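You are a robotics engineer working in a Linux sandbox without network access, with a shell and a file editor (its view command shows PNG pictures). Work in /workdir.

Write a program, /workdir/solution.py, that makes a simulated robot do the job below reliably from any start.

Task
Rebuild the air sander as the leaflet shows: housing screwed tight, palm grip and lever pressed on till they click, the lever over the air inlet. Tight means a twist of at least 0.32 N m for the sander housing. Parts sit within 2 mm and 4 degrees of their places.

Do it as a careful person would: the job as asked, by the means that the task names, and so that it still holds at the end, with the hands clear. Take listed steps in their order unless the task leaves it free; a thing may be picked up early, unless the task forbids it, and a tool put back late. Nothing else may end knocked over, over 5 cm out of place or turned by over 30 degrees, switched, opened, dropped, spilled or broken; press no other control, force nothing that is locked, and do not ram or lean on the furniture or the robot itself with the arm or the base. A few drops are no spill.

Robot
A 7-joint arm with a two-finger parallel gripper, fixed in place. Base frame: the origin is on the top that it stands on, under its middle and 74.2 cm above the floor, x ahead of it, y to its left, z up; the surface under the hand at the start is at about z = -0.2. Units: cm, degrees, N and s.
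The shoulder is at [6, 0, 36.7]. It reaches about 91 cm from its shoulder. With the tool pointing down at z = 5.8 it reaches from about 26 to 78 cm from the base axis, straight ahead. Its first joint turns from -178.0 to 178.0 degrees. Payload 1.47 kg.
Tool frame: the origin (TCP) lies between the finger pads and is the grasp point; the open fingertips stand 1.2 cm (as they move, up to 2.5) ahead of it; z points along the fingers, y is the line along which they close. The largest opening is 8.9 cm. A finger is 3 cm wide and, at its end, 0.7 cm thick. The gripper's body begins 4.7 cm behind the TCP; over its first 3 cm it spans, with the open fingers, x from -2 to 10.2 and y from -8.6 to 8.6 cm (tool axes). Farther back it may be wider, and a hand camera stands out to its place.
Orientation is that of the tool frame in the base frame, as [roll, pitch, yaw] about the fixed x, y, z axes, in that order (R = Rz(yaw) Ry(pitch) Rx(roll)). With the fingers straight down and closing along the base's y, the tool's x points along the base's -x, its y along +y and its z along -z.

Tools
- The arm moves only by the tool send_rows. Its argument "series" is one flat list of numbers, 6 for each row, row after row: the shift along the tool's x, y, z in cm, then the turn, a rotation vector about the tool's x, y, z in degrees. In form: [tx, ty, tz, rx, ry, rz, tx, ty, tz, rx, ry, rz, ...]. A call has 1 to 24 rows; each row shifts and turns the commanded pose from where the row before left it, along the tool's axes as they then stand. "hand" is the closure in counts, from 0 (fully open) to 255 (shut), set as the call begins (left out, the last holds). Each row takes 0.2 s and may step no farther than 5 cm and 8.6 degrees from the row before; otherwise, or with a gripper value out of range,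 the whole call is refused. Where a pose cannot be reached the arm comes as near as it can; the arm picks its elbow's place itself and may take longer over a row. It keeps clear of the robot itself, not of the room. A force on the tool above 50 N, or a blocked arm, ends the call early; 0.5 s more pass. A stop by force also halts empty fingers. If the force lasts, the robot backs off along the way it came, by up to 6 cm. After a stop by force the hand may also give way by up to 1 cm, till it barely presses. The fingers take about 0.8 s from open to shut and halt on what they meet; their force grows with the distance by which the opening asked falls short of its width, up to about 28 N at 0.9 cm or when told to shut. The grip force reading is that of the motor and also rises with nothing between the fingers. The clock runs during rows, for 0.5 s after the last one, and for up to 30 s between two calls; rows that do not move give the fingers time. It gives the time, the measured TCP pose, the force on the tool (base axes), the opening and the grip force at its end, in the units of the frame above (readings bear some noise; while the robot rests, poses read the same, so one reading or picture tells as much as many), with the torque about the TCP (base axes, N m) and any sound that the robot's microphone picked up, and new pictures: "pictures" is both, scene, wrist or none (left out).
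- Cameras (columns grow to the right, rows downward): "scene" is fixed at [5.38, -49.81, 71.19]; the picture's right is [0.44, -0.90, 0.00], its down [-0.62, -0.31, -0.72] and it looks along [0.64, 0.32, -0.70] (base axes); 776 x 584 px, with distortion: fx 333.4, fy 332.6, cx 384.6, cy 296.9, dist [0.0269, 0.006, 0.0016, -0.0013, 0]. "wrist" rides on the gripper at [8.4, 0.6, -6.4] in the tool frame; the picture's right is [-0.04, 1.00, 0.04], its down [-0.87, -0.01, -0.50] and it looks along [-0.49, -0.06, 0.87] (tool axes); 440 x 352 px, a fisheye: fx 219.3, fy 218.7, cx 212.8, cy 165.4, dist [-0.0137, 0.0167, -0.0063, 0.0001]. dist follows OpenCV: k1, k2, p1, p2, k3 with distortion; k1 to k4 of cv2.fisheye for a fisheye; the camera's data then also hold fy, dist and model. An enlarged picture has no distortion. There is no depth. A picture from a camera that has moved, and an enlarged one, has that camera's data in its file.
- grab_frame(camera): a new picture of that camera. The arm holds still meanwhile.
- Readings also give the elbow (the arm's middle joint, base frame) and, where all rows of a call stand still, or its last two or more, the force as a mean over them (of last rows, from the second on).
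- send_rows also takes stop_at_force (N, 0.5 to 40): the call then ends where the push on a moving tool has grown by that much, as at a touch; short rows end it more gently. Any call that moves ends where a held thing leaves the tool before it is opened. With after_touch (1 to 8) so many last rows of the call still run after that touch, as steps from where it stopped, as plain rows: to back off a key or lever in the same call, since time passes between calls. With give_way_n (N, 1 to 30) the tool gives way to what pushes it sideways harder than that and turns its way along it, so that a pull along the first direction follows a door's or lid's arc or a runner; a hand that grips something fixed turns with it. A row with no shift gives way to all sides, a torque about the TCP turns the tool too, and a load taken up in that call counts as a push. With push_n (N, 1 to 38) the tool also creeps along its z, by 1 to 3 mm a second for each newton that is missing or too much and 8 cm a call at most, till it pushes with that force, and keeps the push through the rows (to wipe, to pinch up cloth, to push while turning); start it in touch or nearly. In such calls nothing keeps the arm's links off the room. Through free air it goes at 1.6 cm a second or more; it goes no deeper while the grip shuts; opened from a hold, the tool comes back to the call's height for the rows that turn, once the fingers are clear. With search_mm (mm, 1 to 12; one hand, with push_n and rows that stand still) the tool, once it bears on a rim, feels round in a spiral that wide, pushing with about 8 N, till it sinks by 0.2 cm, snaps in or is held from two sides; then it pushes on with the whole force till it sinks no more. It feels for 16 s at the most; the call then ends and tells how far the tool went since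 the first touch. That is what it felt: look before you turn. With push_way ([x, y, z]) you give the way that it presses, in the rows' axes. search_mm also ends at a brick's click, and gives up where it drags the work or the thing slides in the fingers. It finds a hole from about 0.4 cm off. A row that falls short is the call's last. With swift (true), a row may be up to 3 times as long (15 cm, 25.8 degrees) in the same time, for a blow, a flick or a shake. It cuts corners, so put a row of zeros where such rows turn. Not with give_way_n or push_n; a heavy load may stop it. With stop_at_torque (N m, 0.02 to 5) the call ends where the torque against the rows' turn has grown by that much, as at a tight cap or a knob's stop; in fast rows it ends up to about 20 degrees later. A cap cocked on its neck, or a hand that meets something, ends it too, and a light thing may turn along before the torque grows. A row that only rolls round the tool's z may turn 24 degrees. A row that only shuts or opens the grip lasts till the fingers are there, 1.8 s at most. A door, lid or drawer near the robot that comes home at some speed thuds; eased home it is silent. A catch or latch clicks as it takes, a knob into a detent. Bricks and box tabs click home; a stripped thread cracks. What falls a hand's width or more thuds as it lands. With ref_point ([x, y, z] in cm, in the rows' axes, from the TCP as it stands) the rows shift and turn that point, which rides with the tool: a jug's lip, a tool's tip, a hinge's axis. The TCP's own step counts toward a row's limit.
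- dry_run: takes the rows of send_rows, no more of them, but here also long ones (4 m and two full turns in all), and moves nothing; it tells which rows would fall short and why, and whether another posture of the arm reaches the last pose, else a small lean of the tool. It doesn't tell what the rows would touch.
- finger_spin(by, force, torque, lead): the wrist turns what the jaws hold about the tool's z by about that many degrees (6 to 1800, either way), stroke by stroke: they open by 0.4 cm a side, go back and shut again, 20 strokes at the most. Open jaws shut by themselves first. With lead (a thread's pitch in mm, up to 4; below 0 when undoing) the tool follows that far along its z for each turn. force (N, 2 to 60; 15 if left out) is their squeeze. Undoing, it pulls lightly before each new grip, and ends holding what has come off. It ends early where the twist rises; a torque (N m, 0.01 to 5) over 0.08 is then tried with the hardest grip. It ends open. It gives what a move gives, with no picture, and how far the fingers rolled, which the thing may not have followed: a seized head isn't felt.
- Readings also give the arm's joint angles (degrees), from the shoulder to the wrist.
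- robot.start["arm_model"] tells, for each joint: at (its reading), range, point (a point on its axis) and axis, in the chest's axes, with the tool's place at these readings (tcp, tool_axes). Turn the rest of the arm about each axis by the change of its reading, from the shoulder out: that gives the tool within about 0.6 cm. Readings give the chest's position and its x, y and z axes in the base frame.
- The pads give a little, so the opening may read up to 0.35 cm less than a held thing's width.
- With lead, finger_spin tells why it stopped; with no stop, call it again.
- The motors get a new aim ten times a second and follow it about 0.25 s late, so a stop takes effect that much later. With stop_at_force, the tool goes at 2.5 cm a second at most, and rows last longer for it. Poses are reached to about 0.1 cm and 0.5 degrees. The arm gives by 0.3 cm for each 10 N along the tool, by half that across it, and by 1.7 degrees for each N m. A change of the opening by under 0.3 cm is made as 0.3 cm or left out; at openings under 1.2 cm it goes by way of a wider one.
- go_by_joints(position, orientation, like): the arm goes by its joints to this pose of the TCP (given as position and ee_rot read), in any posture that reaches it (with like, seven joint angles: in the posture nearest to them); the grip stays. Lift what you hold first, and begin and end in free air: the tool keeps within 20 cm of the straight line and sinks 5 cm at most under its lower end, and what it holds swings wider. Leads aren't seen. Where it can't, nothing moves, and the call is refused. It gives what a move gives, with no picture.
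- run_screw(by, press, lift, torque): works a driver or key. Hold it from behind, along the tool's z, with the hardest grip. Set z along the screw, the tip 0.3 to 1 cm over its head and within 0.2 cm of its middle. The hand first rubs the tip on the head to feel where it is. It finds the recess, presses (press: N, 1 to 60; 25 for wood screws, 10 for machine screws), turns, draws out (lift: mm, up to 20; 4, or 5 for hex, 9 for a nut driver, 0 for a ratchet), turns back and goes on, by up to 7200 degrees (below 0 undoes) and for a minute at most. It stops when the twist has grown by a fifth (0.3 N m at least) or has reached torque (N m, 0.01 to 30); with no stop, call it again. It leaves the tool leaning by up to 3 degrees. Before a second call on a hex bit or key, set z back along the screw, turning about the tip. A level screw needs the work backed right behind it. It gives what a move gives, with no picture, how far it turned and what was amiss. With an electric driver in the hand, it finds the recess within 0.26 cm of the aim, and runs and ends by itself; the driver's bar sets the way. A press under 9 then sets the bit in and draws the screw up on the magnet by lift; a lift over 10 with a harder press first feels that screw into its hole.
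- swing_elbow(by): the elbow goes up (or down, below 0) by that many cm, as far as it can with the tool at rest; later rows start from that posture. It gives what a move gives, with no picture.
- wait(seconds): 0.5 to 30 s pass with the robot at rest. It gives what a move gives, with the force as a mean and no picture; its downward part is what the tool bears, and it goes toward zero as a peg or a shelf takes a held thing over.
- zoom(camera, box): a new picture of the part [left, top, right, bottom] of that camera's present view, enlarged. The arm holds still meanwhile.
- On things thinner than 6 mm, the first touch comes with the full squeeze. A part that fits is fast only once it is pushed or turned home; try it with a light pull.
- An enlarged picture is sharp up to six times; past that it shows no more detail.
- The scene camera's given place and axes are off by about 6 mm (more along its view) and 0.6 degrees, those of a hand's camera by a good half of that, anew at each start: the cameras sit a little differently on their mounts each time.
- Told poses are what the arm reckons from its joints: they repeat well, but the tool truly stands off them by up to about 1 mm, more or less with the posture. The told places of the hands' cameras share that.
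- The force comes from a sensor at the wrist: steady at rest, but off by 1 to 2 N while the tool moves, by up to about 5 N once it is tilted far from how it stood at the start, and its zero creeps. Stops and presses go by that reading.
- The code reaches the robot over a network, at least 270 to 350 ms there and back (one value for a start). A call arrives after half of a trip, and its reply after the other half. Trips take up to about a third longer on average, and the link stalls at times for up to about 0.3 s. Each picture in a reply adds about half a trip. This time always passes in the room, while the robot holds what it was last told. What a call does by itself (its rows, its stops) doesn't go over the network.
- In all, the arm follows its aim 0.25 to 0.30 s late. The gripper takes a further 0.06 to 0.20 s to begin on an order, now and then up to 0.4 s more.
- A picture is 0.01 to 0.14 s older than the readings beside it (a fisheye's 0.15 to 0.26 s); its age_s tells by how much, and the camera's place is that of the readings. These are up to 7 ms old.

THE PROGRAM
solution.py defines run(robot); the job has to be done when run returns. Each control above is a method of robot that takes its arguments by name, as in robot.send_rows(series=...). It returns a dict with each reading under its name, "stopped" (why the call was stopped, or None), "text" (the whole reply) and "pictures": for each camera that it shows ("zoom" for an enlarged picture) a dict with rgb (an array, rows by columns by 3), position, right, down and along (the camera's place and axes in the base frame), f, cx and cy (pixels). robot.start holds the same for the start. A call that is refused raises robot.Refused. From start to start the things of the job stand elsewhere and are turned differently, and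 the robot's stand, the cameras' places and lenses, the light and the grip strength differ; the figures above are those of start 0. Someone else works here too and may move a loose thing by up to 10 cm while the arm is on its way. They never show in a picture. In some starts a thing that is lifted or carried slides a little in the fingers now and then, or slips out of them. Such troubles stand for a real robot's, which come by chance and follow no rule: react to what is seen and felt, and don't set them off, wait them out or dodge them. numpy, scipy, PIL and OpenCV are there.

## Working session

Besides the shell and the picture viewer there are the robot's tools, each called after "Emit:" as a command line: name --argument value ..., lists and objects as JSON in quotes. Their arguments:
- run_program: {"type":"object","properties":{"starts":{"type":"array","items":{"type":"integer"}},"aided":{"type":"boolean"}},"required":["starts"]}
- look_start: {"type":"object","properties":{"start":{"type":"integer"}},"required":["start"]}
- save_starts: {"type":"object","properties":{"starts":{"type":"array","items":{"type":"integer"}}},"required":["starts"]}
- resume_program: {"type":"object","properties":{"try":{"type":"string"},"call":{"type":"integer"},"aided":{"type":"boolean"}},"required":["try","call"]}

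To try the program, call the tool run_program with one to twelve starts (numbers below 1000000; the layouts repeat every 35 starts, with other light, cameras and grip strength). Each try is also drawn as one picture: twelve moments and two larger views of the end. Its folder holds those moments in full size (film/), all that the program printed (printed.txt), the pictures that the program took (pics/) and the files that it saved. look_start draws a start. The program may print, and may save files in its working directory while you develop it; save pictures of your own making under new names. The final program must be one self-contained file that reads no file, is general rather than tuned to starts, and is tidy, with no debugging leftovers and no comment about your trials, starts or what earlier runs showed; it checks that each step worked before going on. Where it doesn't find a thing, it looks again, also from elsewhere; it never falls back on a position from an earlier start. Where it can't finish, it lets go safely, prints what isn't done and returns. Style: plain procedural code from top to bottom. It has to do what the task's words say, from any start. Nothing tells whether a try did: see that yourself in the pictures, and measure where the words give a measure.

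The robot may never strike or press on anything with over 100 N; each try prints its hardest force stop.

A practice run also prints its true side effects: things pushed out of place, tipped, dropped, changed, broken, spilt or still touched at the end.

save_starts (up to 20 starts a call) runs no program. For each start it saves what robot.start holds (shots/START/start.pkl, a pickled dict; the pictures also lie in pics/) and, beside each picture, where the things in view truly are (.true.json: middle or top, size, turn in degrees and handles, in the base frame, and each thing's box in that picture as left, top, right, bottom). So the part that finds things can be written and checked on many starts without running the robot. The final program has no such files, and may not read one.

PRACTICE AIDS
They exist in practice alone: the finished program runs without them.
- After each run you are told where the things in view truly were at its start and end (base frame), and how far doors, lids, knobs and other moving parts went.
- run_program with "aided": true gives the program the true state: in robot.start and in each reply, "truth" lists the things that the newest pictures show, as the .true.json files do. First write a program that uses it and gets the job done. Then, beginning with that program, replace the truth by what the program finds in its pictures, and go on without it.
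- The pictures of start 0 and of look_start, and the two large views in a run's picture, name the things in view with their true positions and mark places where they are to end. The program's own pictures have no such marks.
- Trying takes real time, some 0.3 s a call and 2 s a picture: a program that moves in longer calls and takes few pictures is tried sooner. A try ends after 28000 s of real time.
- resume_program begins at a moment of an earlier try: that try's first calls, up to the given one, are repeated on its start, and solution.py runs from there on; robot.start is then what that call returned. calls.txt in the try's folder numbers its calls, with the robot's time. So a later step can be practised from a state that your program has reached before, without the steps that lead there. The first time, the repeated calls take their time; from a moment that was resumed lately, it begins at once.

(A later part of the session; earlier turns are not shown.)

```bash
cd /workdir && cat src/p2_cam.py src/p3_room.py
```

```text
# ---------------------------------------------------------------- pictures

def as_view(picture):
    """A picture with the told pose of its camera. The whites of wide pictures hint at the colour cast."""
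    told, rgb = shift(*picture["position"]), picture["rgb"].astype("f")
    told[:3, :3] = np.transpose([picture["right"], picture["down"], picture["along"]])
    if picture.get("model") == "fisheye":
        arm["white"] = np.median(rgb[rgb.min(2) >= np.percentile(rgb.min(2), 92)], 0) + 1
    soft = cv2.GaussianBlur(rgb * np.sqrt(arm["white"][1] / arm["white"]), (0, 0), 0.8)
    return dict(picture, told=told, soft=soft, grain=np.median(abs(np.diff(soft, axis=0))) + 0.1)


def eye(view):
    return view["told"] @ world["mount"]


def pixels(view, points):
    """Where points that are given in the camera's frame show in its picture."""
    flat, depth = points[..., :2], points[..., 2:]
    if view.get("model") == "fisheye":
        aside = norm(flat, axis=-1, keepdims=True) + 1e-9
        angle = np.arctan2(aside, depth)
        bent = angle * np.polyval([*view["dist"][::-1], 1], np.minimum(angle, 1.3) ** 2)
        return flat / aside * bent * [view["f"], view["fy"]] + [view["cx"], view["cy"]]
    return flat / np.maximum(depth, 1e-3) * view["f"] + [view["cx"], view["cy"]]


def sample(view, points, image=None):
    """The picture's colours at a grid of points in the base frame; 0 outside of it."""
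    at = pixels(view, carried(inv(eye(view)), points)).astype("f")
    return cv2.remap(view["soft"] if image is None else image, at, None, cv2.INTER_LINEAR)


def settle():
    if not arm["steady"]:
        note(arm["robot"].wait(seconds=0.5))
        arm["steady"] = True


def whole_view():
    settle()
    return as_view(arm["robot"].grab_frame(camera="wrist")["pictures"]["wrist"])


def close_view(point, radius):
    """An enlarged picture of what lies within a radius of a point."""
    settle()
    lens = arm["lens"]
    size = np.array(lens["rgb"].shape[1::-1])
    seen = carried(inv(arm["pose"] @ arm["camera"] @ world["mount"]), point)
    half = np.clip(lens["f"] * np.arctan2(radius, norm(seen)), 30, size.min() / 2)
    middle = np.clip(pixels(lens, seen), half, size - half)
    box = np.r_[middle - half, middle + half].tolist()
    return as_view(arm["robot"].zoom(camera="wrist", box=box)["pictures"]["zoom"])


def look_down_on(point, distance, apart=0):
    """Brings the camera as steeply over a point as it can, at least so far from where it is."""
    set_opening(WIDEST)
    camera = pointing_down(0, 18) @ shift(*-arm["camera"][:3, 3])
    poses = np.array([shift(*point) @ spin("z", bearing(point)) @ spin("y", slant) @ spin("z", turn)
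                      @ shift(0, 0, distance) @ camera
                      for slant in (0, -12, 12, -24, 24, -36, 36, -48)
                      for turn in (0, 45, -45, 90, -90, 135, -135, 165, -165)])
    poses = poses[norm(((poses - arm["pose"]) @ arm["camera"])[:, :3, 3], axis=1) >= apart]
    gaps = clearance(postures(poses), arm["width"])
    return any(travel(pose) for pose in poses[gaps > 1.5][:3])


def table_grid(middle, half, cell):
    """Level points around a point, with rows along y and columns along x."""
    steps = np.arange(-round(half / cell), round(half / cell) + 1) * cell
    x, y = np.meshgrid(steps, steps)
    return np.dstack([x, y, 0 * x]) + middle


def ramp(value, low, high):
    return np.clip((value - low) / (high - low), 0, 1).astype("f")


def tones(rgb):
    """Redness, blueness and brightness, as logarithms."""
    red, green, blue = np.moveaxis(np.log(rgb + 10.0), -1, 0)
    return red - green, blue - green, green


def colours(view):
    """How well each pixel matches each colour class, judged against the table's green."""
    if "colours" not in view:
        red, blue, light = tones(view["soft"])
        green = (red < -0.1) & (blue < 0) & (red + blue < -0.25)
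        if green.mean() > 0.1:
            world["green"] = [np.median(tone[green]) for tone in (red, blue, light)]
        r, b, level = world["green"]
        like = (red * r + blue * b) / (r * r + b * b)
        unlike = abs(red * b - blue * r) / (r * r + b * b)
        table = ramp(like, 0.4, 0.7) * ramp(unlike / np.maximum(like, 1), 0.6, 0.35)
        warm = ramp(red - blue, 0.22, 0.44) * ramp(red, -0.15, -0.03)
        cold = ramp(blue - red, 0.28, 0.5) * ramp(blue, 0, 0.15)
        plain = (1 - table) * (1 - warm) * (1 - cold)
        dark = ramp(light - level, -0.5, -0.75)
        view["colours"] = dict(
            table=table, warm=warm, blue=cold, black=plain * dark, grey=plain * (1 - dark),
            red=ramp(red, 0.05, 0.3) * ramp(blue, -0.45, -0.25), orange=warm * ramp(red, 0.3, 0.45),
            brown=ramp(red, 0.35, 0.5), any=1 - table)
    return view["colours"]


def lumps(mask):
    """The connected pieces of a mask, the largest first."""
    labels, _ = ndimage.label(mask)
    return [labels == i + 1 for i in np.argsort(-np.bincount(labels.ravel())[1:])[:40]]


def hull_of(mask, corners=None):
    """The filled convex hull of a mask, or of some corners in a mask of that shape."""
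    corners = np.argwhere(mask)[:, ::-1] if corners is None else corners
    hull = cv2.convexHull(corners.round().astype(np.int32))
    return cv2.fillConvexPoly(np.zeros(mask.shape[:2], np.uint8), hull, 1) > 0


def covered(view, points):
    """The pixels that the hull of some points covers."""
    return hull_of(view["rgb"], pixels(view, carried(inv(eye(view)), points)))


def outside(shapes, pose, points, camera):
    """How far level points lie outside of some posed shapes, as they show from a camera's place.

    A shape is a ring (inner, outer), a box (left, right, near, far) or the corners of a solid.
    """
    ways = carried(spin("z", heading_of(pose) + 7.5), circle(1, 0, count=24)[:, :3]).T
    away, gaps = norm(points, axis=-1), []
    for shape in shapes:
        if len(shape) == 2:
            gaps.append(np.maximum(shape[0] - away, away - shape[1]))
            continue
        solid = carried(pose, shape if len(shape) > 4 else [(x, y, 0) for x in shape[:2] for y in shape[2:]])
        shadow = camera + (solid - camera) * camera[2] / (camera[2] - solid[:, 2:])
        gaps.append((points @ ways - (shadow @ ways).max(0)).max(-1))
    return np.min(gaps, 0)


def mean_over(image, kernel):
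    return cv2.filter2D(image, -1, kernel / kernel.sum(), borderType=cv2.BORDER_CONSTANT)


def best_match(views, grid, colour, shapes, headings, allowed=1, ground=0):
    """The score and the pose of the place on a grid where a coloured shape stands out best.

    Around it there has to be table, or other ground that is known.
    """
    cell = grid[0, 1, 0] - grid[0, 0, 0]
    around = table_grid(0, 1.2 * max(np.abs(shape).max() for shape in shapes) + 1.6, cell / world["scale"])
    seen = [((eye(view)[:3, 3] - grid.mean((0, 1))) / world["scale"],
             sample(view, grid, colours(view)[colour]), sample(view, grid, 1 - colours(view)[colour]),
             np.maximum(sample(view, grid, colours(view)["table"]), ground)) for view in views]

    def matched(heading):
        score = allowed
        for camera, match, other, table in seen:
            away = outside(shapes, spin("z", heading), around, camera)
            score = score * mean_over(match, ramp(away, cell / 2, -cell / 2))
            score *= mean_over(other, abs(away - 0.35) < 0.25) ** 2
            score *= ramp(mean_over(table, abs(away - 1.2) < 0.3), -0.15, 0.7)
        return abs(score.max()) ** (1 / len(views)), heading, score.argmax()

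    best = max(map(matched, headings))
    if len(headings) > 1:
        best = max(map(matched, best[1] + np.arange(-4.5, 5, 1.5)))
    return best[0], shift(*grid.reshape(-1, 3)[best[2]]) @ spin("z", best[1])


# ---------------------------------------------------------------- fitting shapes to pictures

def circle(radius, height, contrast=(0, 0, 0), arc=(0, 360), count=48):
    """An outline: rows of point, tangent and the colour step to look for (zeros: any)."""
    angle = np.radians(np.linspace(*arc, 2 * count + 1)[1::2])
    x, y, zero = np.cos(angle), np.sin(angle), 0 * angle
    return np.c_[radius * x, radius * y, zero + height, -y, x, zero, np.tile(contrast, (count, 1))]


def line(start, end, contrast=(0, 0, 0), count=8):
    """A straight outline; the colour step is from its right side to its left."""
    points = np.linspace(start, end, count + 2)[1:-1]
    return np.c_[points, np.tile([*np.subtract(end, start), *contrast], (count, 1))]


def strip(profile, half_width, contrast):
    """The outlines around a strip that follows a profile of x and z."""
    rim = [(x, -half_width, z) for x, z in profile] + [(x, half_width, z) for x, z in profile[::-1]]
    return [line(a, b, contrast, 12) for a, b in zip(rim, rim[1:] + rim[:1])]


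def find_edges(view, outline, pose, span):
    """Looks across an outline, posed in the camera's frame, for the nearest strong edges."""
    at = pixels(view, carried(pose, outline[:, :3]))
    along = pixels(view, carried(pose, outline[:, :3] + 1e-3 * outline[:, 3:6])) - at
    along /= norm(along, axis=1, keepdims=True) + 1e-12
    normal, steps = along[:, ::-1] * [-1, 1], np.arange(-span - 1, span + 1.01, 0.5)
    across = at[:, None] + normal[:, None] * steps[:, None]
    band = np.mean([cv2.remap(view["soft"], (across + aside * along[:, None]).astype("f"), None,
                              cv2.INTER_CUBIC, borderMode=cv2.BORDER_REPLICATE)
                    for aside in (-4, -2, 0, 2, 4)], 0)
    change, contrast = band[:, :-2] - band[:, 2:], outline[:, None, 6:]
    size = norm(contrast, axis=2)
    slope = np.where(size > 0, (change * contrast).sum(2) / (size + 1e-9), 0.7 * norm(change, axis=2))
    peaks = slope * (slope == ndimage.maximum_filter1d(slope, 3))
    best = np.argmax(peaks[:, 1:-1] * np.exp(-0.5 * (steps[2:-2] / span) ** 2), 1)
    before, peak, after = (slope[np.arange(len(at)), best + i] for i in range(3))
    nudge = np.clip(0.5 * (before - after) / np.minimum(before - 2 * peak + after, -1e-6), -1, 1)
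    inside = ((at > 3) & (at < np.array(view["rgb"].shape[1::-1]) - 4)).all(1)
    weight = inside * ramp(peak / view["grain"], 2.2, 5) * (peak >= np.maximum(before, after))
    return at + (steps[best + 2] + 0.5 * nudge)[:, None] * normal, normal, weight


def fit_edges(views, outlines, posed, x, spans, spread):
    """Adjusts x till the outlines, at posed(x, view) in each camera's frame, lie on edges.

    Gives x and, for each point of the outlines, whether an edge was found there.
    """
    first = x = np.array(x, float)

    def gaps(x):
        return np.concatenate([
            ((pixels(view, carried(posed(x, view), outline[:, :3])) - at) * normal).sum(1)
            for view, outline, (at, normal, _) in zip(views, outlines, edges)])

    for span in spans:
        edges = [find_edges(view, outline, posed(x, view), span)
                 for view, outline in zip(views, outlines)]
        seen = np.concatenate([found[2] for found in edges])
        gap = gaps(x)
        rates = np.transpose([(gaps(x + 0.01 * way) - gap) / 0.01 for way in np.diag(spread)])
        step = np.zeros(len(x))
        for tolerance in np.geomspace(span, max(0.5, span / 5), 6):
            trusted = rates.T * seen / (1 + ((gap + rates @ step) / tolerance) ** 2) / EDGE_DOUBT ** 2
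            step = np.linalg.solve(trusted @ rates + np.eye(len(x)), (first - x) / spread - trusted @ gap)
        x = x + step * spread
    return x, (seen > 0.2) & (abs(gaps(x)) < 1.5)


# ---------------------------------------------------------------- the fixture and the room

def spot_fixture(view, around):
    """The place of a yellow ring on a blue plate with bare table around it, or None."""
    grid = table_grid([*around[:2], world["table"] + 0.7], 48, 0.2)
    away = norm(table_grid(0, 10, 0.2), axis=-1)
    blue, warm, table = (sample(view, grid, colours(view)[name]) for name in ("blue", "warm", "table"))
    score = mean_over(1 - table, away < 6) * ramp(mean_over(blue, abs(away - 5) < 1), 0, 0.4)
    score *= mean_over(1 - blue, away < 3.6) * ramp(mean_over(warm, abs(away - 3.4) < 0.6), 0, 0.2)
    score *= ramp(mean_over(table, away > 9), 0.2, 0.6) * (abs(reach(grid) - 52) < 26)
    log("fixture", grid.reshape(-1, 3)[score.argmax()], score.max())  #D
    return grid.reshape(-1, 3)[score.argmax()] - [0, 0, 0.7] if score.max() > 0.4 else None


def find_fixture(scene):
    """Looks first where the room's camera is aimed, then to both sides of that."""
    aim = scene["position"] - scene["along"] * scene["position"][2] / scene["along"][2]
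    for side in (0, 40, -40, 80, -80, 20, -20):
        way = spin("z", np.clip(bearing(aim) + side, -80, 80))
        place = carried(shift(*arm["shoulder"][:2], 0) @ way, [52, 0, 0])
        for _ in range(2):
            seen = place is not None and look_down_on(place, SURVEY_DISTANCE)
            place = spot_fixture(whole_view(), place) if seen else None
        if place is not None:
            return place
    return None


def survey(middle):
    """Wide and enlarged pictures from above a point and from a ring around it."""
    ring = carried(shift(*middle) @ spin("z", bearing(middle) - 30), circle(29, 0, count=6)[:, :3])
    wide, close = [], []
    for point in [*ring, middle]:
        if look_down_on(point, SURVEY_DISTANCE) or look_down_on(point, SURVEY_DISTANCE + 10):
            wide.append(whole_view())
            close.append((close_view(point, 21), point, 22))
    return wide, close


def fixture_outline(view, foot):
    """The edges of the shaft's tip, the flange and the yellow pad that a view can show."""
    sight = foot - eye(view)[:3, 3]
    far, aside = direction(sight), norm(sight[:2])
    half = 180 - np.degrees(np.arccos(min(1, 2.4 / aside)))
    bright, yellow = (0.33, 0.33, 0.33), (0.5, 0.5, -1)
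    edges = [circle(2.36, 3.94, bright, (far - half, far + half)), circle(0.464, 8.59, count=36),
             circle(3.54, 0.69, yellow, (far + 100, far + 260) if aside > 3 else (0, 360))]
    if aside > 3:
        edges.append(circle(2.35, 3.38, bright, (far + half + 10, far + 350 - half), 30))
    return np.vstack(edges)


def measure_fixture(guess):
    """Finds the fixture's place and scale, and how the camera truly sits on the hand."""
    over = shift(*-arm["camera"][:2, 3], 0)
    steep, slanted = [], []
    for turn, height, offset in ((0, 26, over), (-120, 15.5, over), (-120, 14.5, None), (0, 14.5, None),
                                 (0, 15.5, over), (120, 24, over), (120, 15.5, over), (120, 14.5, None)):
        pose = above(shift(*guess), height) @ pointing_down(bearing(guess) + turn)
        if travel(pose if offset is None else pose @ offset):
            view = close_view(guess + [0, 0, 4], 4.2)
            (slanted if offset is None else steep).append(view)
    if len(steep) < 3 or not slanted:
        return False
    return fit_fixture(steep, slanted, guess)


def mounted(x):
    """The camera's true pose against its told one, for a shift across the tool and a turn."""
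    return moved(np.r_[[x[0], x[1], 0] @ arm["camera"][:3, :3], x[2:5]])


def spot_pad(view, guess):
    """The pixels of the yellow pad's rim, in a view from above."""
    grid, radii = table_grid(guess + [0, 0, 0.7], 6, 0.06), np.arange(3.1, 4.3, 0.06)
    warm, away = sample(view, grid, colours(view)["warm"]), norm(table_grid(0, 4.4, 0.06), axis=-1)
    scores = np.array([mean_over(warm, abs(away - radius + 0.1) < 0.1)
                       - mean_over(warm, abs(away - radius - 0.1) < 0.1) for radius in radii])
    size, row, column = np.unravel_index(scores.argmax(), scores.shape)
    return pixels(view, carried(inv(eye(view)), circle(radii[size], 0)[:, :3] + grid[row, column]))


def fit_fixture(steep, slanted, guess):
    """Fits the camera's mount and the fixture's place and scale: first to the pad, then to all edges."""
    def posed(x, view):
        return inv(view["told"] @ mounted(x)) @ shift(*x[5:8]) @ np.diag([x[8], x[8], x[8], 1])

    def gaps(x):
        return np.ravel([pixels(view, carried(posed(x, view), circle(3.54, 0.69)[:, :3])) - rim
                         for view, rim in zip(steep, rims)])

    rims, views = [spot_pad(view, guess) for view in steep], steep + slanted
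    first, spread = np.r_[np.zeros(5), guess, 1.05], np.r_[[0.3] * 5, 2, 2, 1, 0.05]
    x = least_squares(lambda x: np.r_[gaps(x) / 10, (x - first) / spread], first, x_scale="jac").x
    log("coarse", x, abs(gaps(x)).mean())  #D
    x, found = fit_edges(views, [fixture_outline(view, x[5:8]) for view in views], posed, x,
                         (14, 10, 7, 5, 3, 2, 2), spread)
    log("fine", x, found.mean())  #D
    if found.mean() > 0.6:
        world.update(mount=mounted(x), foot=x[5:8], table=x[7], scale=x[8])
    return found.mean() > 0.6


def on_shaft(height, heading=0.0):
    """The pose on the shaft's axis at a nominal height over the table."""
    return above(shift(*world["foot"]), height * world["scale"]) @ spin("z", heading)


def touch_shaft():
    """Ties the heights in the pictures to the fingertips, by a light touch on the shaft's tip."""
    tip = above(on_shaft(SHAFT_TOP), fingertip(0)) @ pointing_down(bearing(world["foot"]))
    set_opening(0)
    if not travel(above(tip, 2), WORK):
        return False
    touched = not rise(-3.5, 0.2, stop_at_force=3)
    settle()
    error = arm["pose"][2, 3] - tip[2, 3]
    log("touch", error, arm["force"])  #D
    rise(4)
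    set_opening(WIDEST)
    world["mount"] = shift(*-error * arm["camera"][2, :3]) @ world["mount"]
    world["foot"][2] = world["table"] = world["table"] + error
    return touched


def map_room(views):
    """Maps the bulky things: space is free where some picture shows the table through it."""
    floor = table_grid(world["foot"], 66, ROOM_CELL)
    levels = np.arange(0, ROOM_HEIGHT + 15, ROOM_CELL)[:, None, None]
    cells = np.vstack([floor + [0, 0, level] for level in levels.ravel()])
    free = np.any([sample(view, cells, cv2.erode(colours(view)["table"], None)) > 0.5
                   for view in views], 0).reshape(-1, *floor.shape[:2]) | (levels > ROOM_HEIGHT)
    away = (floor - world["foot"])[..., :2]
    taken = hull_of(lumps(free[0])[0]) & ~free[0] & (reach(floor) > 27) & (norm(away, axis=-1) > 9)
    solid = levels < np.zeros(taken.shape)
    for rank, lump in enumerate(lumps(ndimage.binary_opening(taken))):
        thing = ndimage.binary_dilation(hull_of(lump), iterations=4) & ~free
        if rank == 0:
            # The largest is the leaflet, which leans back from its front edge.
            ways = circle(1, 0, count=360)[:, :2]
            front = (away[lump] @ ways.T).min(0)
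            solid |= thing & (levels < 2.2 * (away @ ways[front.argmax()] - front.max() + 0.5))
        elif thing[:round(12 / ROOM_CELL)].all(0).any():
            solid |= thing
    world["room"] = (ndimage.distance_transform_edt(~solid.T) - 0.3) * ROOM_CELL
    world.update(floor=floor, bare=free[0])


def block_at(pose, length, width, rounding, top):
    """A block of some nominal size around a pose."""
    return (*pose[:2, 3], heading_of(pose), *world["scale"] * np.array([length, width, rounding]),
            on_shaft(top)[2, 3])


def block_work(radius, top):
    """Lets the shaft, and a post of that nominal size, count as blocks."""
    world["blocks"]["work"] = [block_at(on_shaft(0), 0, 0, radius, top)]
    world["blocks"]["shaft"] = [block_at(on_shaft(0), 0, 0, 0.5, SHAFT_TOP)]


def block_plate(view):
    """Lets the fixture's plate and what stands on it count as blocks."""
    _, pose = best_match([view], table_grid(world["foot"] + [0, 0, 0.5], 11, 0.2), "any",
                         [(-6.4, 6.4, -4.4, 4.4)], range(0, 180, 3))
    plate = on_shaft(0, heading_of(pose))
    world["blocks"].update(
        plate=[block_at(plate, 6.45, 4.45, 0, 0.55), block_at(plate, 0, 0, 3.55, 0.7)],
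        clamps=[block_at(plate, 5.65, 0.92, 0, 2.1), block_at(plate, 0, 0, 3.1, 2.2)],
        bolts=[block_at(sized(plate) @ shift(x, y, 0), 0, 0, 0.45, 0.9)
               for x in (-5.4, 5.4) for y in (-3.35, 3.35)])
```

```bash
cd /workdir && cat src/p4_parts.py
```

```text
# ---------------------------------------------------------------- finding and measuring parts

def sized(pose):
    """A pose that also brings nominal sizes to their true scale."""
    return pose @ np.diag([world["scale"]] * 3 + [1])


def middle_of(name, pose):
    return carried(sized(pose), [0, 0, PARTS[name].height / 2])


def drum(radius, bottom, top, count=12):
    """The corners of an upright cylinder."""
    return np.vstack([circle(radius, height, count=count)[:, :3] for height in (bottom, top)])


def corners(name):
    """Points that span a part's body, then those of the housing's inlet."""
    length, radius, height = PARTS[name][:3]
    rim = circle(radius, 0, count=12)[:, :3]
    if length:
        rim = np.array([(x, y, 0) for x in np.linspace(-length, length, 6) for y in (-radius, radius)])
    extra = [(5.9, 0, 4.5), (3, -1, 5.5), (3, 1, 3.5)] if name == "housing" else []
    return np.array([*rim, *(rim + [0, 0, height]), *extra])


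def lowest(name, pose):
    return carried(sized(pose), corners(name))[:, 2].min()


def about_middle(name, pose, turn):
    """A part's pose after a turn about its middle, given in the base's axes."""
    return shift(*middle_of(name, pose)) @ turn @ shift(*-middle_of(name, pose)) @ pose


def remember(name, pose):
    """Keeps a part's pose, and blocks that cover it."""
    world["parts"][name], world["blocks"][name] = pose, []
    points = carried(sized(pose), corners(name))
    disc = not PARTS[name].length and abs(pose[2, 2]) > 0.9
    for group, rounded in ((points[:24], disc), (points[24:], False))[:1 + (name == "housing")]:
        middle, size, heading = cv2.minAreaRect(group[:, :2].astype("f"))
        shape = (0, 0, 0.52 * max(size)) if rounded else (size[0] / 2, size[1] / 2, 0)
        top = group[:, 2].max() + 1.2 * (name == "holder" and world["vanes in holder"])
        world["blocks"][name].append((*middle, heading, *shape, top))


def stances(name):
    """The ways a part may rest: its pose on the ground, and the level, shape and colour of what shows."""
    length, radius, height, colour, face = PARTS[name]
    if name == "housing":
        solids = [drum(radius, 0, 5.75), drum(2.2, 5, 6.5), drum(0.74, 6, 6.9),
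                  carried(shift(0, 0, 4.4) @ spin("y", 90), drum(0.865, 2.5, 3.9))]
        rests = [shift(-3.3, 0, radius) @ spin("y", 90) @ spin("z", roll) for roll in (-67, 67)]
        return [(rest, radius, [carried(above(rest, -radius), solid) for solid in solids], colour)
                for rest in (np.eye(4), *rests)]
    ways, turns = [(np.eye(4), height, face, colour)], [(spin("x", 90), radius)]
    if name not in world["fallen"]:
        return ways
    if name == "vane":
        ways, turns = [], turns + [(spin("y", 90), length), (np.eye(4), height / 2)]
    if "bearing" in name:
        colour = "grey"
        ways.append((np.eye(4), height, [(0.5, face[0][0]), (face[0][1], radius)], colour))
    # On edge, polished steel mirrors the table at both ends.
    shown = [0.75 if colour == "grey" and not length else 1, 1, 1]
    for turn, level in turns:
        rest = turn @ shift(0, 0, -height / 2)
        ways.append((above(rest, level), level, [carried(rest, corners(name) * shown)], colour))
    return ways


def spot(name, views, place, half, lifts=(0,), ruled_out=()):
    """What looks most like a part around a place, or lifted off its level by some heights.

    Gives a score and a rough pose for each of the part's stances, the best first.
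    """
    found = []
    for rest, level, shapes, colour in stances(name):
        round_face = all(len(shape) == 2 for shape in shapes)
        headings = [0] if round_face else range(0, 180 if len(shapes) == 1 else 360, 10)
        cell = 0.125 if round_face or abs(np.hstack(shapes)).max() < 2 else 0.25
        grid = table_grid(place, half, cell)
        allowed = (norm((grid - world["foot"])[..., :2], axis=-1) > 3.5) == (height_of(place) < 3)
        for point in ruled_out:
            allowed &= norm((grid - point)[..., :2], axis=-1) > 0.9
        ground = name in world["fallen"] and distance_to_blocks(on_table(grid), [name, "stand"]) < 0.5
        score, pose = likeliest(best_match(views, grid + [0, 0, (level + lift) * world["scale"]], colour, shapes,
                                      headings, allowed, ground) for lift in lifts)
        found.append((score, sized(pose) @ above(rest, -level) @ inv(sized(np.eye(4)))))
    return sorted(found, key=lambda pair: -pair[0])


def take_stock(views):
    """Notes where the loose parts show clearly, in some views with their middles and half widths."""
    for name in world["loose"] - world["fallen"]:
        score, pose = likeliest(spot(name, [view], on_table(point), half)[0] for view, point, half in views)
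        if score > (0.7 if name in world["parts"] else 0.55):
            remember(name, pose)


def silhouette(name, camera):
    """The outline of a part that shows its side to a place in its own frame."""
    radius, height = PARTS[name][1:3]
    points = drum(radius - 0.01, 0.01, height - 0.01, 48)
    if name == "lever":
        profile = [(-3.48, 0), (-3.48, 0.6), (-3.19, 0.97), (-0.2, 0.97), (3.5, 0.2), (3.5, 0)]
        points = np.array([(x, y, z) for x, z in profile for y in (-radius, radius)])
    across = Rotation.align_vectors([[0, 0, 1]], [camera])[0].apply(points - camera)
    rim = points[ConvexHull(across[:, :2] / across[:, 2:]).vertices]
    return [line(a, b, ANY, int(1 + 24 * norm(a - b) / np.ptp(points)))
            for a, b in zip(rim, np.roll(rim, -1, 0))]


def underside(name):
    """The edges that show of a part that lies upside down."""
    if name == "lever":
        return (strip([(-3.48, 0), (-0.2, 0), (3.5, 0)], 0.725, ANY)
                + strip([(SOCKET - 0.485, 0), (SOCKET + 0.485, 0)], 0.365, ANY))
    rings = {"lower plate": [(2.316, 0.06), (1.24, 0)], "palm grip": [(2.7, 0.06), (0.78, 0.74)],
             "upper plate": [(2.31, 0.1), (2.14, 0.12), (0.54, 0.44)]}
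    return [circle(*ring) for ring in rings[name]]


def outline(name, camera):
    """The edges of a part that show from a place in its own frame."""
    length, radius, height, colour, face = PARTS[name]
    front, back = direction(camera) + np.array([[-60, 60], [95, 265]])
    steep = norm(camera[:2]) < 0.25 * camera[2]
    far_side, near_count = ((0, 360), 0) if steep else (back, 24)
    if abs(camera[2]) < 0.62 * norm(camera) and name != "housing":
        edges = silhouette(name, camera)
    elif camera[2] < 0:
        edges = underside(name)
    elif "bearing" in name:
        seal = np.array(BLUE if colour == "blue" else RED)
        edges = [circle(face[0][1] - 0.005, height, seal), circle(0.69, height, -seal)]
    elif name == "lower plate":
        edges = [circle(0.53, 1.165), circle(2.316, 1.42, GREY)]
    elif name == "upper plate":
        edges = [circle(2.31, 1.07, WARM, far_side), circle(0.54, 0.7, count=32),
                 circle(1.125, 1.12, ANY, front, 16), circle(2.315, -0.12, ANY, front, near_count)]
    elif name == "cylinder":
        edges = [circle(2.057, 1.826, GREY), circle(1.722, 1.826, np.negative(GREY))]
        edges[1][:, 0] += 0.12
    elif name == "palm grip":
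        edges = [circle(0.797, height, count=32), circle(2.7, 0.04, DARK, front, near_count),
                 circle(*((2.72, 0.49) if steep else (2.61, 0.97)), DARK, far_side, 32)]
    elif name == "rotor":
        edges = [circle(0.502, 1.81, count=30), circle(radius, 0, DARK, front, near_count)]
        for slot in range(0, 360, 72):
            rim = carried(spin("z", slot) @ shift(0, 0, 1.8),
                          [(1.5, 0.18, 0), (0.67, 0.18, 0), (0.67, -0.18, 0), (1.5, -0.18, 0)])
            edges += [line(a, b, SLOT, count) for a, b, count in zip(rim, rim[1:], (8, 3, 8))]
            edges.append(circle(1.522, height, ANY, (slot + 14, slot + 58), 6))
    elif name == "housing":
        edges = [circle(0.739, 6.87), circle(radius, -0.06, WARM, front, near_count),
                 circle(radius, 5.73, WARM, far_side)]
        edges += strip([(2.85, 4.4), (3.8, 4.4)], 0.865, WARM)[::2]
        edges += strip([(4.7, 4.4), (5.8, 4.4)], 0.4, WARM)[::2]
    elif name == "lever":
        edges = strip([(-3.19, 0.945), (-0.2, 0.92), (3.49, 0.13)], 0.725, GREY)
        edges += [line((x, -y, 0.895), (x, y, 0.895), LIGHT, 12) for x, y in ((-0.234, 0.7), (-0.18, -0.7))]
    else:
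        edges = strip([(-length, height), (0, height), (length, height)], radius,
                      WARM if name == "holder" else ANY)
    return np.vstack(edges)


def measure(name, views, guess, spread, turns=(0,), spans=(14, 9, 5, 3, 2)):
    """Fits a part's edges to some views. Gives the share of them that was found, and its pose.

    The told places of later views may be a little off against the first.
    """
    def posed(x, view):
        return sized(inv(eye(view)) @ shift(*x[6:] * (view is not views[0]), 0) @ first @ moved(x))

    fits = []
    for turn in turns:
        first = guess @ spin("z", turn)
        outlines = [outline(name, carried(inv(first), eye(view)[:3, 3])) for view in views]
        x, found = fit_edges(views, outlines, posed, np.zeros(8), spans, np.r_[spread, 0.03, 0.03])
        fits.append((found.mean() - min(0.1, 0.01 * norm(x[3:5])) - (norm(x[:3]) > 3), first @ moved(x)))
    _fit(views, name, guess, likeliest(fits))  #D
    return likeliest(fits)


def part_view(name, pose):
    length, radius, height = PARTS[name][:3]
    return close_view(middle_of(name, pose), 1.1 * max(length, radius, 0.7 * height) + 1)


def measure_vane(views, guess):
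    """Fits a loose vane to its colour in some views. Gives how well it matches, and its pose."""
    middle, grid = middle_of("vane", guess), table_grid(0, 2, 0.04)
    seen = np.array([sample(view, grid + middle, colours(view)["brown"]) for view in views])

    def away(x):
        pose = shift(*-middle) @ about_middle("vane", guess, moved(x))
        level = spin("z", direction(pose[:3, 0 if lean(pose) < 45 else 2]))
        solid = carried(inv(level) @ sized(pose), corners("vane"))
        return np.array([outside([solid], level, grid, eye(view)[:3, 3] - middle) for view in views])

    x = least_squares(lambda x: np.r_[np.ravel(np.clip(0.5 - 10 * away(x), 0, 1) - seen), x[3:5] / 2],
                      np.zeros(6), x_scale=[0.1, 0.1, 0.1, 5, 5, 5], max_nfev=20).x
    inside, near = away(x) < 0, away(x) < 0.4
    return seen[inside].sum() / np.maximum(seen, inside)[near].sum(), about_middle("vane", guess, moved(x))


def make_out(name, views, rough):
    """The pose of a part that close views show near a rough pose, and how much speaks for it."""
    place = np.r_[middle_of(name, rough)[:2], lowest(name, rough)]
    lifts, flips, spread, spans = [0], [np.eye(4)], (0.3, 0.3, 0.08, 1, 1, 30), (14, 9, 5, 3, 2)
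    if name in world["fallen"]:
        lifts = np.arange(0, 2.6, 0.5) if height_of(place) < 3 else np.arange(-2, 5, 0.5)
        spread, spans = (0.3, 0.3, 0.4, 15, 15, 30), (24, 18, *spans)
        if name in ONE_WAY_UP:
            flips.append(above(spin("x", 180), PARTS[name].height * world["scale"]))
    turns = {"rotor": range(0, 72, 12), "cylinder": range(0, 360, 45), "lever": (0, 180)}.get(name, (0,))
    fits = []
    for score, guess in spot(name, views, place, 3 + max(PARTS[name][:3]), lifts):
        if name == "housing" and lean(guess) > 45:
            found, pose = 0.25 + 0.7 * score, guess
        elif name == "vane":
            found, pose = measure_vane(views, guess)
        else:
            found, pose = likeliest(measure(name, views, guess @ flip, spread, turns, spans) for flip in flips)
        fits.append((found + 0.3 * score, pose))
        log("fit", name, score, found, lean(pose), height_of([0, 0, lowest(name, pose)]), _err(name, pose))  #D
    return likeliest(fits)


def settled(name, pose):
    """A pose that is nearly level made quite so, and put on the table if it is nearly there."""
    axis = abs(pose[2, :3]).argmax()
    slope = np.degrees(np.cross(pose[:3, axis], [0, 0, np.sign(pose[2, axis])]))
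    if not PARTS[name].length and axis < 2:
        slope = np.degrees(np.cross([0, 0, pose[2, 2]], pose[:3, 2]))
    if norm(slope) > (10 if name == "vane" else 5):
        return pose
    pose = about_middle(name, pose, moved(np.r_[0, 0, 0, slope]))
    gap = lowest(name, pose) - world["table"]
    return above(pose, -gap) if gap < 0.3 else pose


def inspect(name, rough):
    """Looks at what seems to be a part from above and from one side, or two. Its pose, or None."""
    place = middle_of(name, rough)
    sight = (arm["pose"] @ arm["camera"])[:3, 3] - place
    if norm(sight - [0, 0, LOOK_DISTANCE]) > 5 and not look_down_on(place, LOOK_DISTANCE):
        return None
    steep, fits = part_view(name, rough), []
    for apart in (10, 20)[:1 + (name in world["fallen"])]:
        slanted = [part_view(name, rough)] if look_down_on(place, LOOK_DISTANCE, apart) else []
        world["views"] = [steep, *slanted]
        _rough(world["views"], name, rough)  #D
        fits.append(make_out(name, world["views"], rough))
        if fits[-1][0] > 1:
            break
    merit, pose = likeliest(fits)
    return settled(name, pose) if merit > 0.72 else None


def places_to_search(name):
    """Points to look at and from how far: where a part was last, then all over the table."""
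    last = on_table(middle_of(name, world["parts"].get(name, on_shaft(0))))
    points = world["floor"][2::22, 2::22][hull_of(world["bare"])[2::22, 2::22]]
    points = sorted(points[abs(reach(points) - 52) < 36], key=lambda point: norm(point - last))
    places = [(last, LOOK_DISTANCE)] + [(point, SURVEY_DISTANCE) for point in [last, *points]]
    if name in world["fallen"] and norm(last - world["foot"]) < 5:
        places.insert(0, (np.r_[world["foot"][:2], world["blocks"]["work"][0][-1]], LOOK_DISTANCE))
    return places


def locate(name):
    """Finds a part; in a second round, fainter likenesses and all its stances count. Its pose, or None."""
    places = places_to_search(name)
    for least in (0.5, 0.25):
        ruled_out = []
        for point, distance in places:
            log("EV s") if distance > LOOK_DISTANCE else 0  #D
            if not look_down_on(point, distance):
                continue
            view = close_view(point, 0.46 * distance)
            take_stock([(view, point, 0.47 * distance)])
            for _ in range(5):
                score, pose = spot(name, [view], point, 0.47 * distance, ruled_out=ruled_out)[0]
                log("spot", name, score, middle_of(name, pose), lean(pose))  #D
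                if score < (least if distance > LOOK_DISTANCE else 0.25):
                    break
                ruled_out.append(middle_of(name, pose))
                pose = inspect(name, pose)
                if pose is not None and not (name == "vane" and on_work(name, pose)):
                    remember(name, pose)
                    return pose
        world["fallen"].add(name)
    return None


def key_point(name, pose):
    """The point of a part's underside that has to find its seat."""
    return carried(sized(pose), [SOCKET * (name == "lever"), 0, 0])


def on_work(name, pose):
    """Whether a part has entered its seat."""
    key = key_point(name, pose)
    aside = norm((key - world["foot"])[:2])
    return aside < (1.7 if name == "vane" else 0.4) and height_of(key) < SEATS[name].entered and lean(pose) < 30
```

```bash
cd /workdir && cat src/p5_handle.py
```

```text
# ---------------------------------------------------------------- picking up and putting down

def width_of(name):
    return 2 * PARTS[name].radius * world["scale"]


def opening_for(width):
    return min(width + 1.2, WIDEST)


def holding(width):
    return abs(arm["width"] - width) < max(0.2, 0.25 * width)


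def grasp_at(point, heading, tilt, roll, width):
    """The tool pose with the low end of the pads at a point, or as near as the table allows."""
    tip = fingertip(width)
    pose = shift(*point) @ pointing_down(heading, tilt, roll) @ shift(np.clip(tilt / 20, -1, 1), 0, 0.5 - tip)
    ends = [(x, y * (width / 2 + 1.3), tip) for x in (-1.5, 1.5) for y in (-1, 1)]
    return above(pose, max(0, world["table"] + 0.15 - carried(pose, ends)[:, 2].min()))


def best_of(poses, costs, opening, skip):
    """The index of the tool pose with the least cost and room to spare, or None."""
    gaps = room_at(poses, opening, skip)
    costs = np.where(gaps > 0.15, costs - 60 * np.minimum(gaps, 1.2), np.inf)
    return None if np.isinf(costs.min()) else costs.argmin()


def look_again(name, pose):
    """The pose of a part from where the hand hovers, or None if it is no longer there."""
    view = part_view(name, pose)
    if lean(pose) > 45 or name == "holder":
        shown = covered(view, carried(sized(pose), corners(name)[:24]))
        share = colours(view)[PARTS[name].colour][shown].sum() / max(shown.sum(), 1)
        log("again", name, share)  #D
        return pose if share > 0.6 else None
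    found, now = measure(name, [view], pose, (0.2, 0.2, 0.003, 0.05, 0.05, 5), spans=(12, 7, 4, 2))
    log("again", name, found, (now - pose)[:3, 3], lean(now))  #D
    if found < 0.55 or norm((now - pose)[:3, 3]) > 0.5:
        return None
    return shift(*(now - pose)[:2, 3], 0) @ pose


def pick_up(name, pose, grasp, opening):
    """Grips a part and lifts it. Gives its pose in the tool's frame, or None."""
    set_opening(opening)
    if not travel(above(grasp, HOVER)):
        log("EV noway")  #D
        return None
    now = look_again(name, pose)
    if now is None:
        log("EV gone")  #D
        return None
    way = (now - pose + grasp - arm["pose"])[:3, 3]
    slide(way * [1, 1, 0.2])
    if not rise(0.8 * way[2], 0.4, stop_at_force=4):
        rise(0.15)
    if arm["pose"][2, 3] - grasp[2, 3] < 1.3:
        send(np.zeros((4, 6)), hand=255)
    else:
        opening = 0
    held = inv(arm["pose"]) @ now
    gripped = 0.1 < arm["width"] < opening
    if gripped and rise(1.2, 0.4) and rise(HOVER - 1.2, 1.2) and arm["width"] > 0.1:
        world["blocks"].pop(name, None)
        arm["load"] = [np.c_[carried(sized(held), corners(name)), np.full(len(corners(name)), 0.3)]]
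        return held
    log("EV nogrip")  #D
    let_go()
    rise(grasp[2, 3] + HOVER - arm["aim"][2, 3])
    return None


def let_go(room=1.2):
    send(np.zeros((4, 6)), hand=counts(arm["width"] + room))
    arm["load"] = []


def free_places(name, stance):
    """Poses on the table for a part that rests as in stance, the handiest first."""
    middle = middle_of(name, stance) * [1, 1, 0]
    inland = ndimage.distance_transform_edt(hull_of(lumps(world["bare"])[0])) * ROOM_CELL > 10
    spots = world["floor"][::3, ::3][(inland & (abs(reach(world["floor"]) - 46) < 22))[::3, ::3]]
    turns = np.repeat([np.arange(-180, 180, 22.5)], len(spots), 0).ravel()
    poses = np.tile([spin("z", turn) @ shift(*-middle) @ stance for turn in turns[:16]], (len(spots), 1, 1))
    poses[:, :2, 3] += np.repeat(spots[:, :2], 16, 0)
    points = (sized(poses) @ np.c_[corners(name), np.ones(len(corners(name)))].T)[:, :3].swapaxes(1, 2)
    cost = 0.2 * norm(points.mean(1) - middle, axis=1) + 0.005 * abs(turns)
    cost += (abs(reach(points) - 46) - 19).clip(0).max(1)
    gaps = distance_to_things(points * [1, 1, 0], [name]).min(1)
    cost += (3.5 - gaps).clip(0)
    cost += (14 - distance_to_things(points.mean(1) + [0, 0, 15], [name])).clip(0)
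    cost[gaps < 1] = np.inf
    return poses[np.argsort(cost)[:320]]


def set_down(name, held, places, later=()):
    """Puts the held part at the first of some places with room for that, and for a later grasp."""
    opening = opening_for(arm["width"])
    gaps = room_at(places @ inv(held), opening)
    for grasps in later:
        gaps = np.minimum(gaps, np.max([room_at(places @ grasp, opening) for grasp in grasps], 0))
    for place in places[np.argsort(-np.minimum(gaps, 1.5), kind="stable")[:3]]:
        if arm["width"] > 0.1 and travel(above(place @ inv(held), HOVER)):
            break
    if arm["width"] > 0.1:
        lowest = carried(sized(arm["pose"] @ held), corners(name))[:, 2].min()
        rise(world["table"] - lowest - 0.4, 0.25, stop_at_force=3)
    remember(name, arm["pose"] @ held)
    let_go()
    slide(HOVER * (np.array([0, 0, 0.5]) - arm["aim"][:3, 2]), 1.5)


def loose_grasps(name, pose):
    """Kinds of grasp for moving a part as it lies: their width, tool poses, and what each costs."""
    point = carried(sized(pose), {"housing": [0, 0, 2.1], "lever": [SOCKET, 0, 0]}.get(name, [0, 0, 0.5]))
    width, tilts = width_of(name), (0, 10, -10, 20, -20, 30, -30, 40, 45, 50, 60)
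    along = direction(pose[:3, 0 if PARTS[name].length else 2])
    if PARTS[name].length or lean(pose) > 45:
        ways = [(along + back + askew, tilt, roll, abs(tilt) + 2 * abs(askew) + 2 * abs(roll))
                for back in (0, 180) for askew in (0, 15, -15, 30, -30, 45, -45) for tilt in tilts
                for roll in ((0,) if PARTS[name].length else (0, 15, -15, 30, -30))]
    else:
        ways = [(bearing(point) + turn, tilt, 0, abs(tilt) + 0.1 * abs(turn))
                for turn in range(-165, 180, 15) for tilt in tilts]
    deeper = shift(0, 0, 0.6 * (name == "housing"))
    yield width, np.array([grasp_at(point, *way[:3], width) @ deeper for way in ways]), np.array(ways)[:, 3]
    if name == "housing" and lean(pose) > 45:
        # End to end, with the fingertips short of the stud.
        point, width = carried(sized(pose), [0, 0, 3.25]), 6.5 * world["scale"]
        ways = [(along + side + askew, tilt, 0, abs(tilt) + 2 * abs(askew))
                for side in (90, -90) for askew in (0, 10, -10) for tilt in tilts]
        short = shift(0, 0, -1.2 - fingertip(width))
        yield width, shift(*point) @ [pointing_down(*way[:3]) for way in ways] @ short, np.array(ways)[:, 3]


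def move_part(name, pose, places, later=()):
    """Lifts a part as it lies and puts it down elsewhere. False if there is no way to grip it."""
    for width, grasps, costs in loose_grasps(name, pose):
        costs += 70 * (room_at(places[0] @ inv(pose) @ grasps, opening_for(width), [name]) < 0.15)
        for opening in (opening_for(width + 1.4), opening_for(width)):
            best = best_of(grasps, costs, opening, [name])
            if best is not None:
                log("move", name, "cost", costs[best], "opening", opening)  #D
                held = pick_up(name, pose, grasps[best], opening)
                if held is not None:
                    set_down(name, held, places, later)
                return True
    return False


def stand_housing(pose):
    """Stands the lying housing on its open end, or first lays it where the hand has room for that."""
    toward_mouth, width = direction(-pose[:3, 2]), width_of("housing")
    point = carried(sized(pose), [0, 0, 2.4]) - [0, 0, 0.5]
    grasps = [grasp_at(point, toward_mouth, 50, 0, width), grasp_at(point, toward_mouth + 180, -35, 0, width)]
    best = best_of(grasps, np.array([0, 50]), width + 1.8, ["housing"])
    if best is None:
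        return move_part("housing", pose, free_places("housing", pose), [inv(pose) @ grasps])
    held = pick_up("housing", pose, grasps[best], width + 1.8)
    if held is not None:
        top = inv(on_shaft(0)) @ working_grasps("housing", on_shaft(0))[:2]
        set_down("housing", held, free_places("housing", shift(*point[:2], world["table"])), [top])
    return True


def working_grasps(name, pose):
    """The upright grasps with which a part can be put in its place."""
    turns = {"lever": (0, 180), "vane": (0,), "housing": (180, 0, 155, -155, 25, -25)}
    height = SEATS[name].hold * world["scale"] + fingertip(width_of(name))
    return np.array([shift(*key_point(name, pose) + [0, 0, height]) @ pointing_down(heading_of(pose) + turn)
                     @ shift(-1.05 * (name == "vane"), 0, 0) for turn in turns.get(name, range(0, 360, 15))])


def plan_transfer(name, poses, homes):
    """The best part pose, grasp and home among the given ones, or None if none is in reach."""
    width, skip = opening_for(width_of(name)), [name, "holder"][:1 + (name == "vane")]
    wanted = bearing(world["foot"]) + 90 * (name == "housing")
    options = [(pose, grasp) for pose in poses for grasp in working_grasps(name, pose)]
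    ends = [min(homes, key=lambda home: abs(wrap(heading_of(home @ inv(pose) @ grasp) - wanted)))
            for pose, grasp in options]
    tools = [end @ inv(levelled(pose)) @ grasp for end, (pose, grasp) in zip(ends, options)]
    grasps = np.array(options)[:, 1]
    costs = 0.2 * abs(wrap(heading_of(grasps) - bearing(grasps[:, :3, 3])))
    costs += 100 * (name == "housing") * abs(np.sin(np.radians(heading_of(grasps) - heading_of(poses[0]))))
    costs[room_at(tools, width, WORK) < 0.15] = np.inf
    best = best_of(grasps, costs, width, skip)
    return None if best is None else (*options[best], ends[best], tools[best])


def levelled(pose):
    return shift(*pose[:3, 3]) @ spin("z", heading_of(pose))
```

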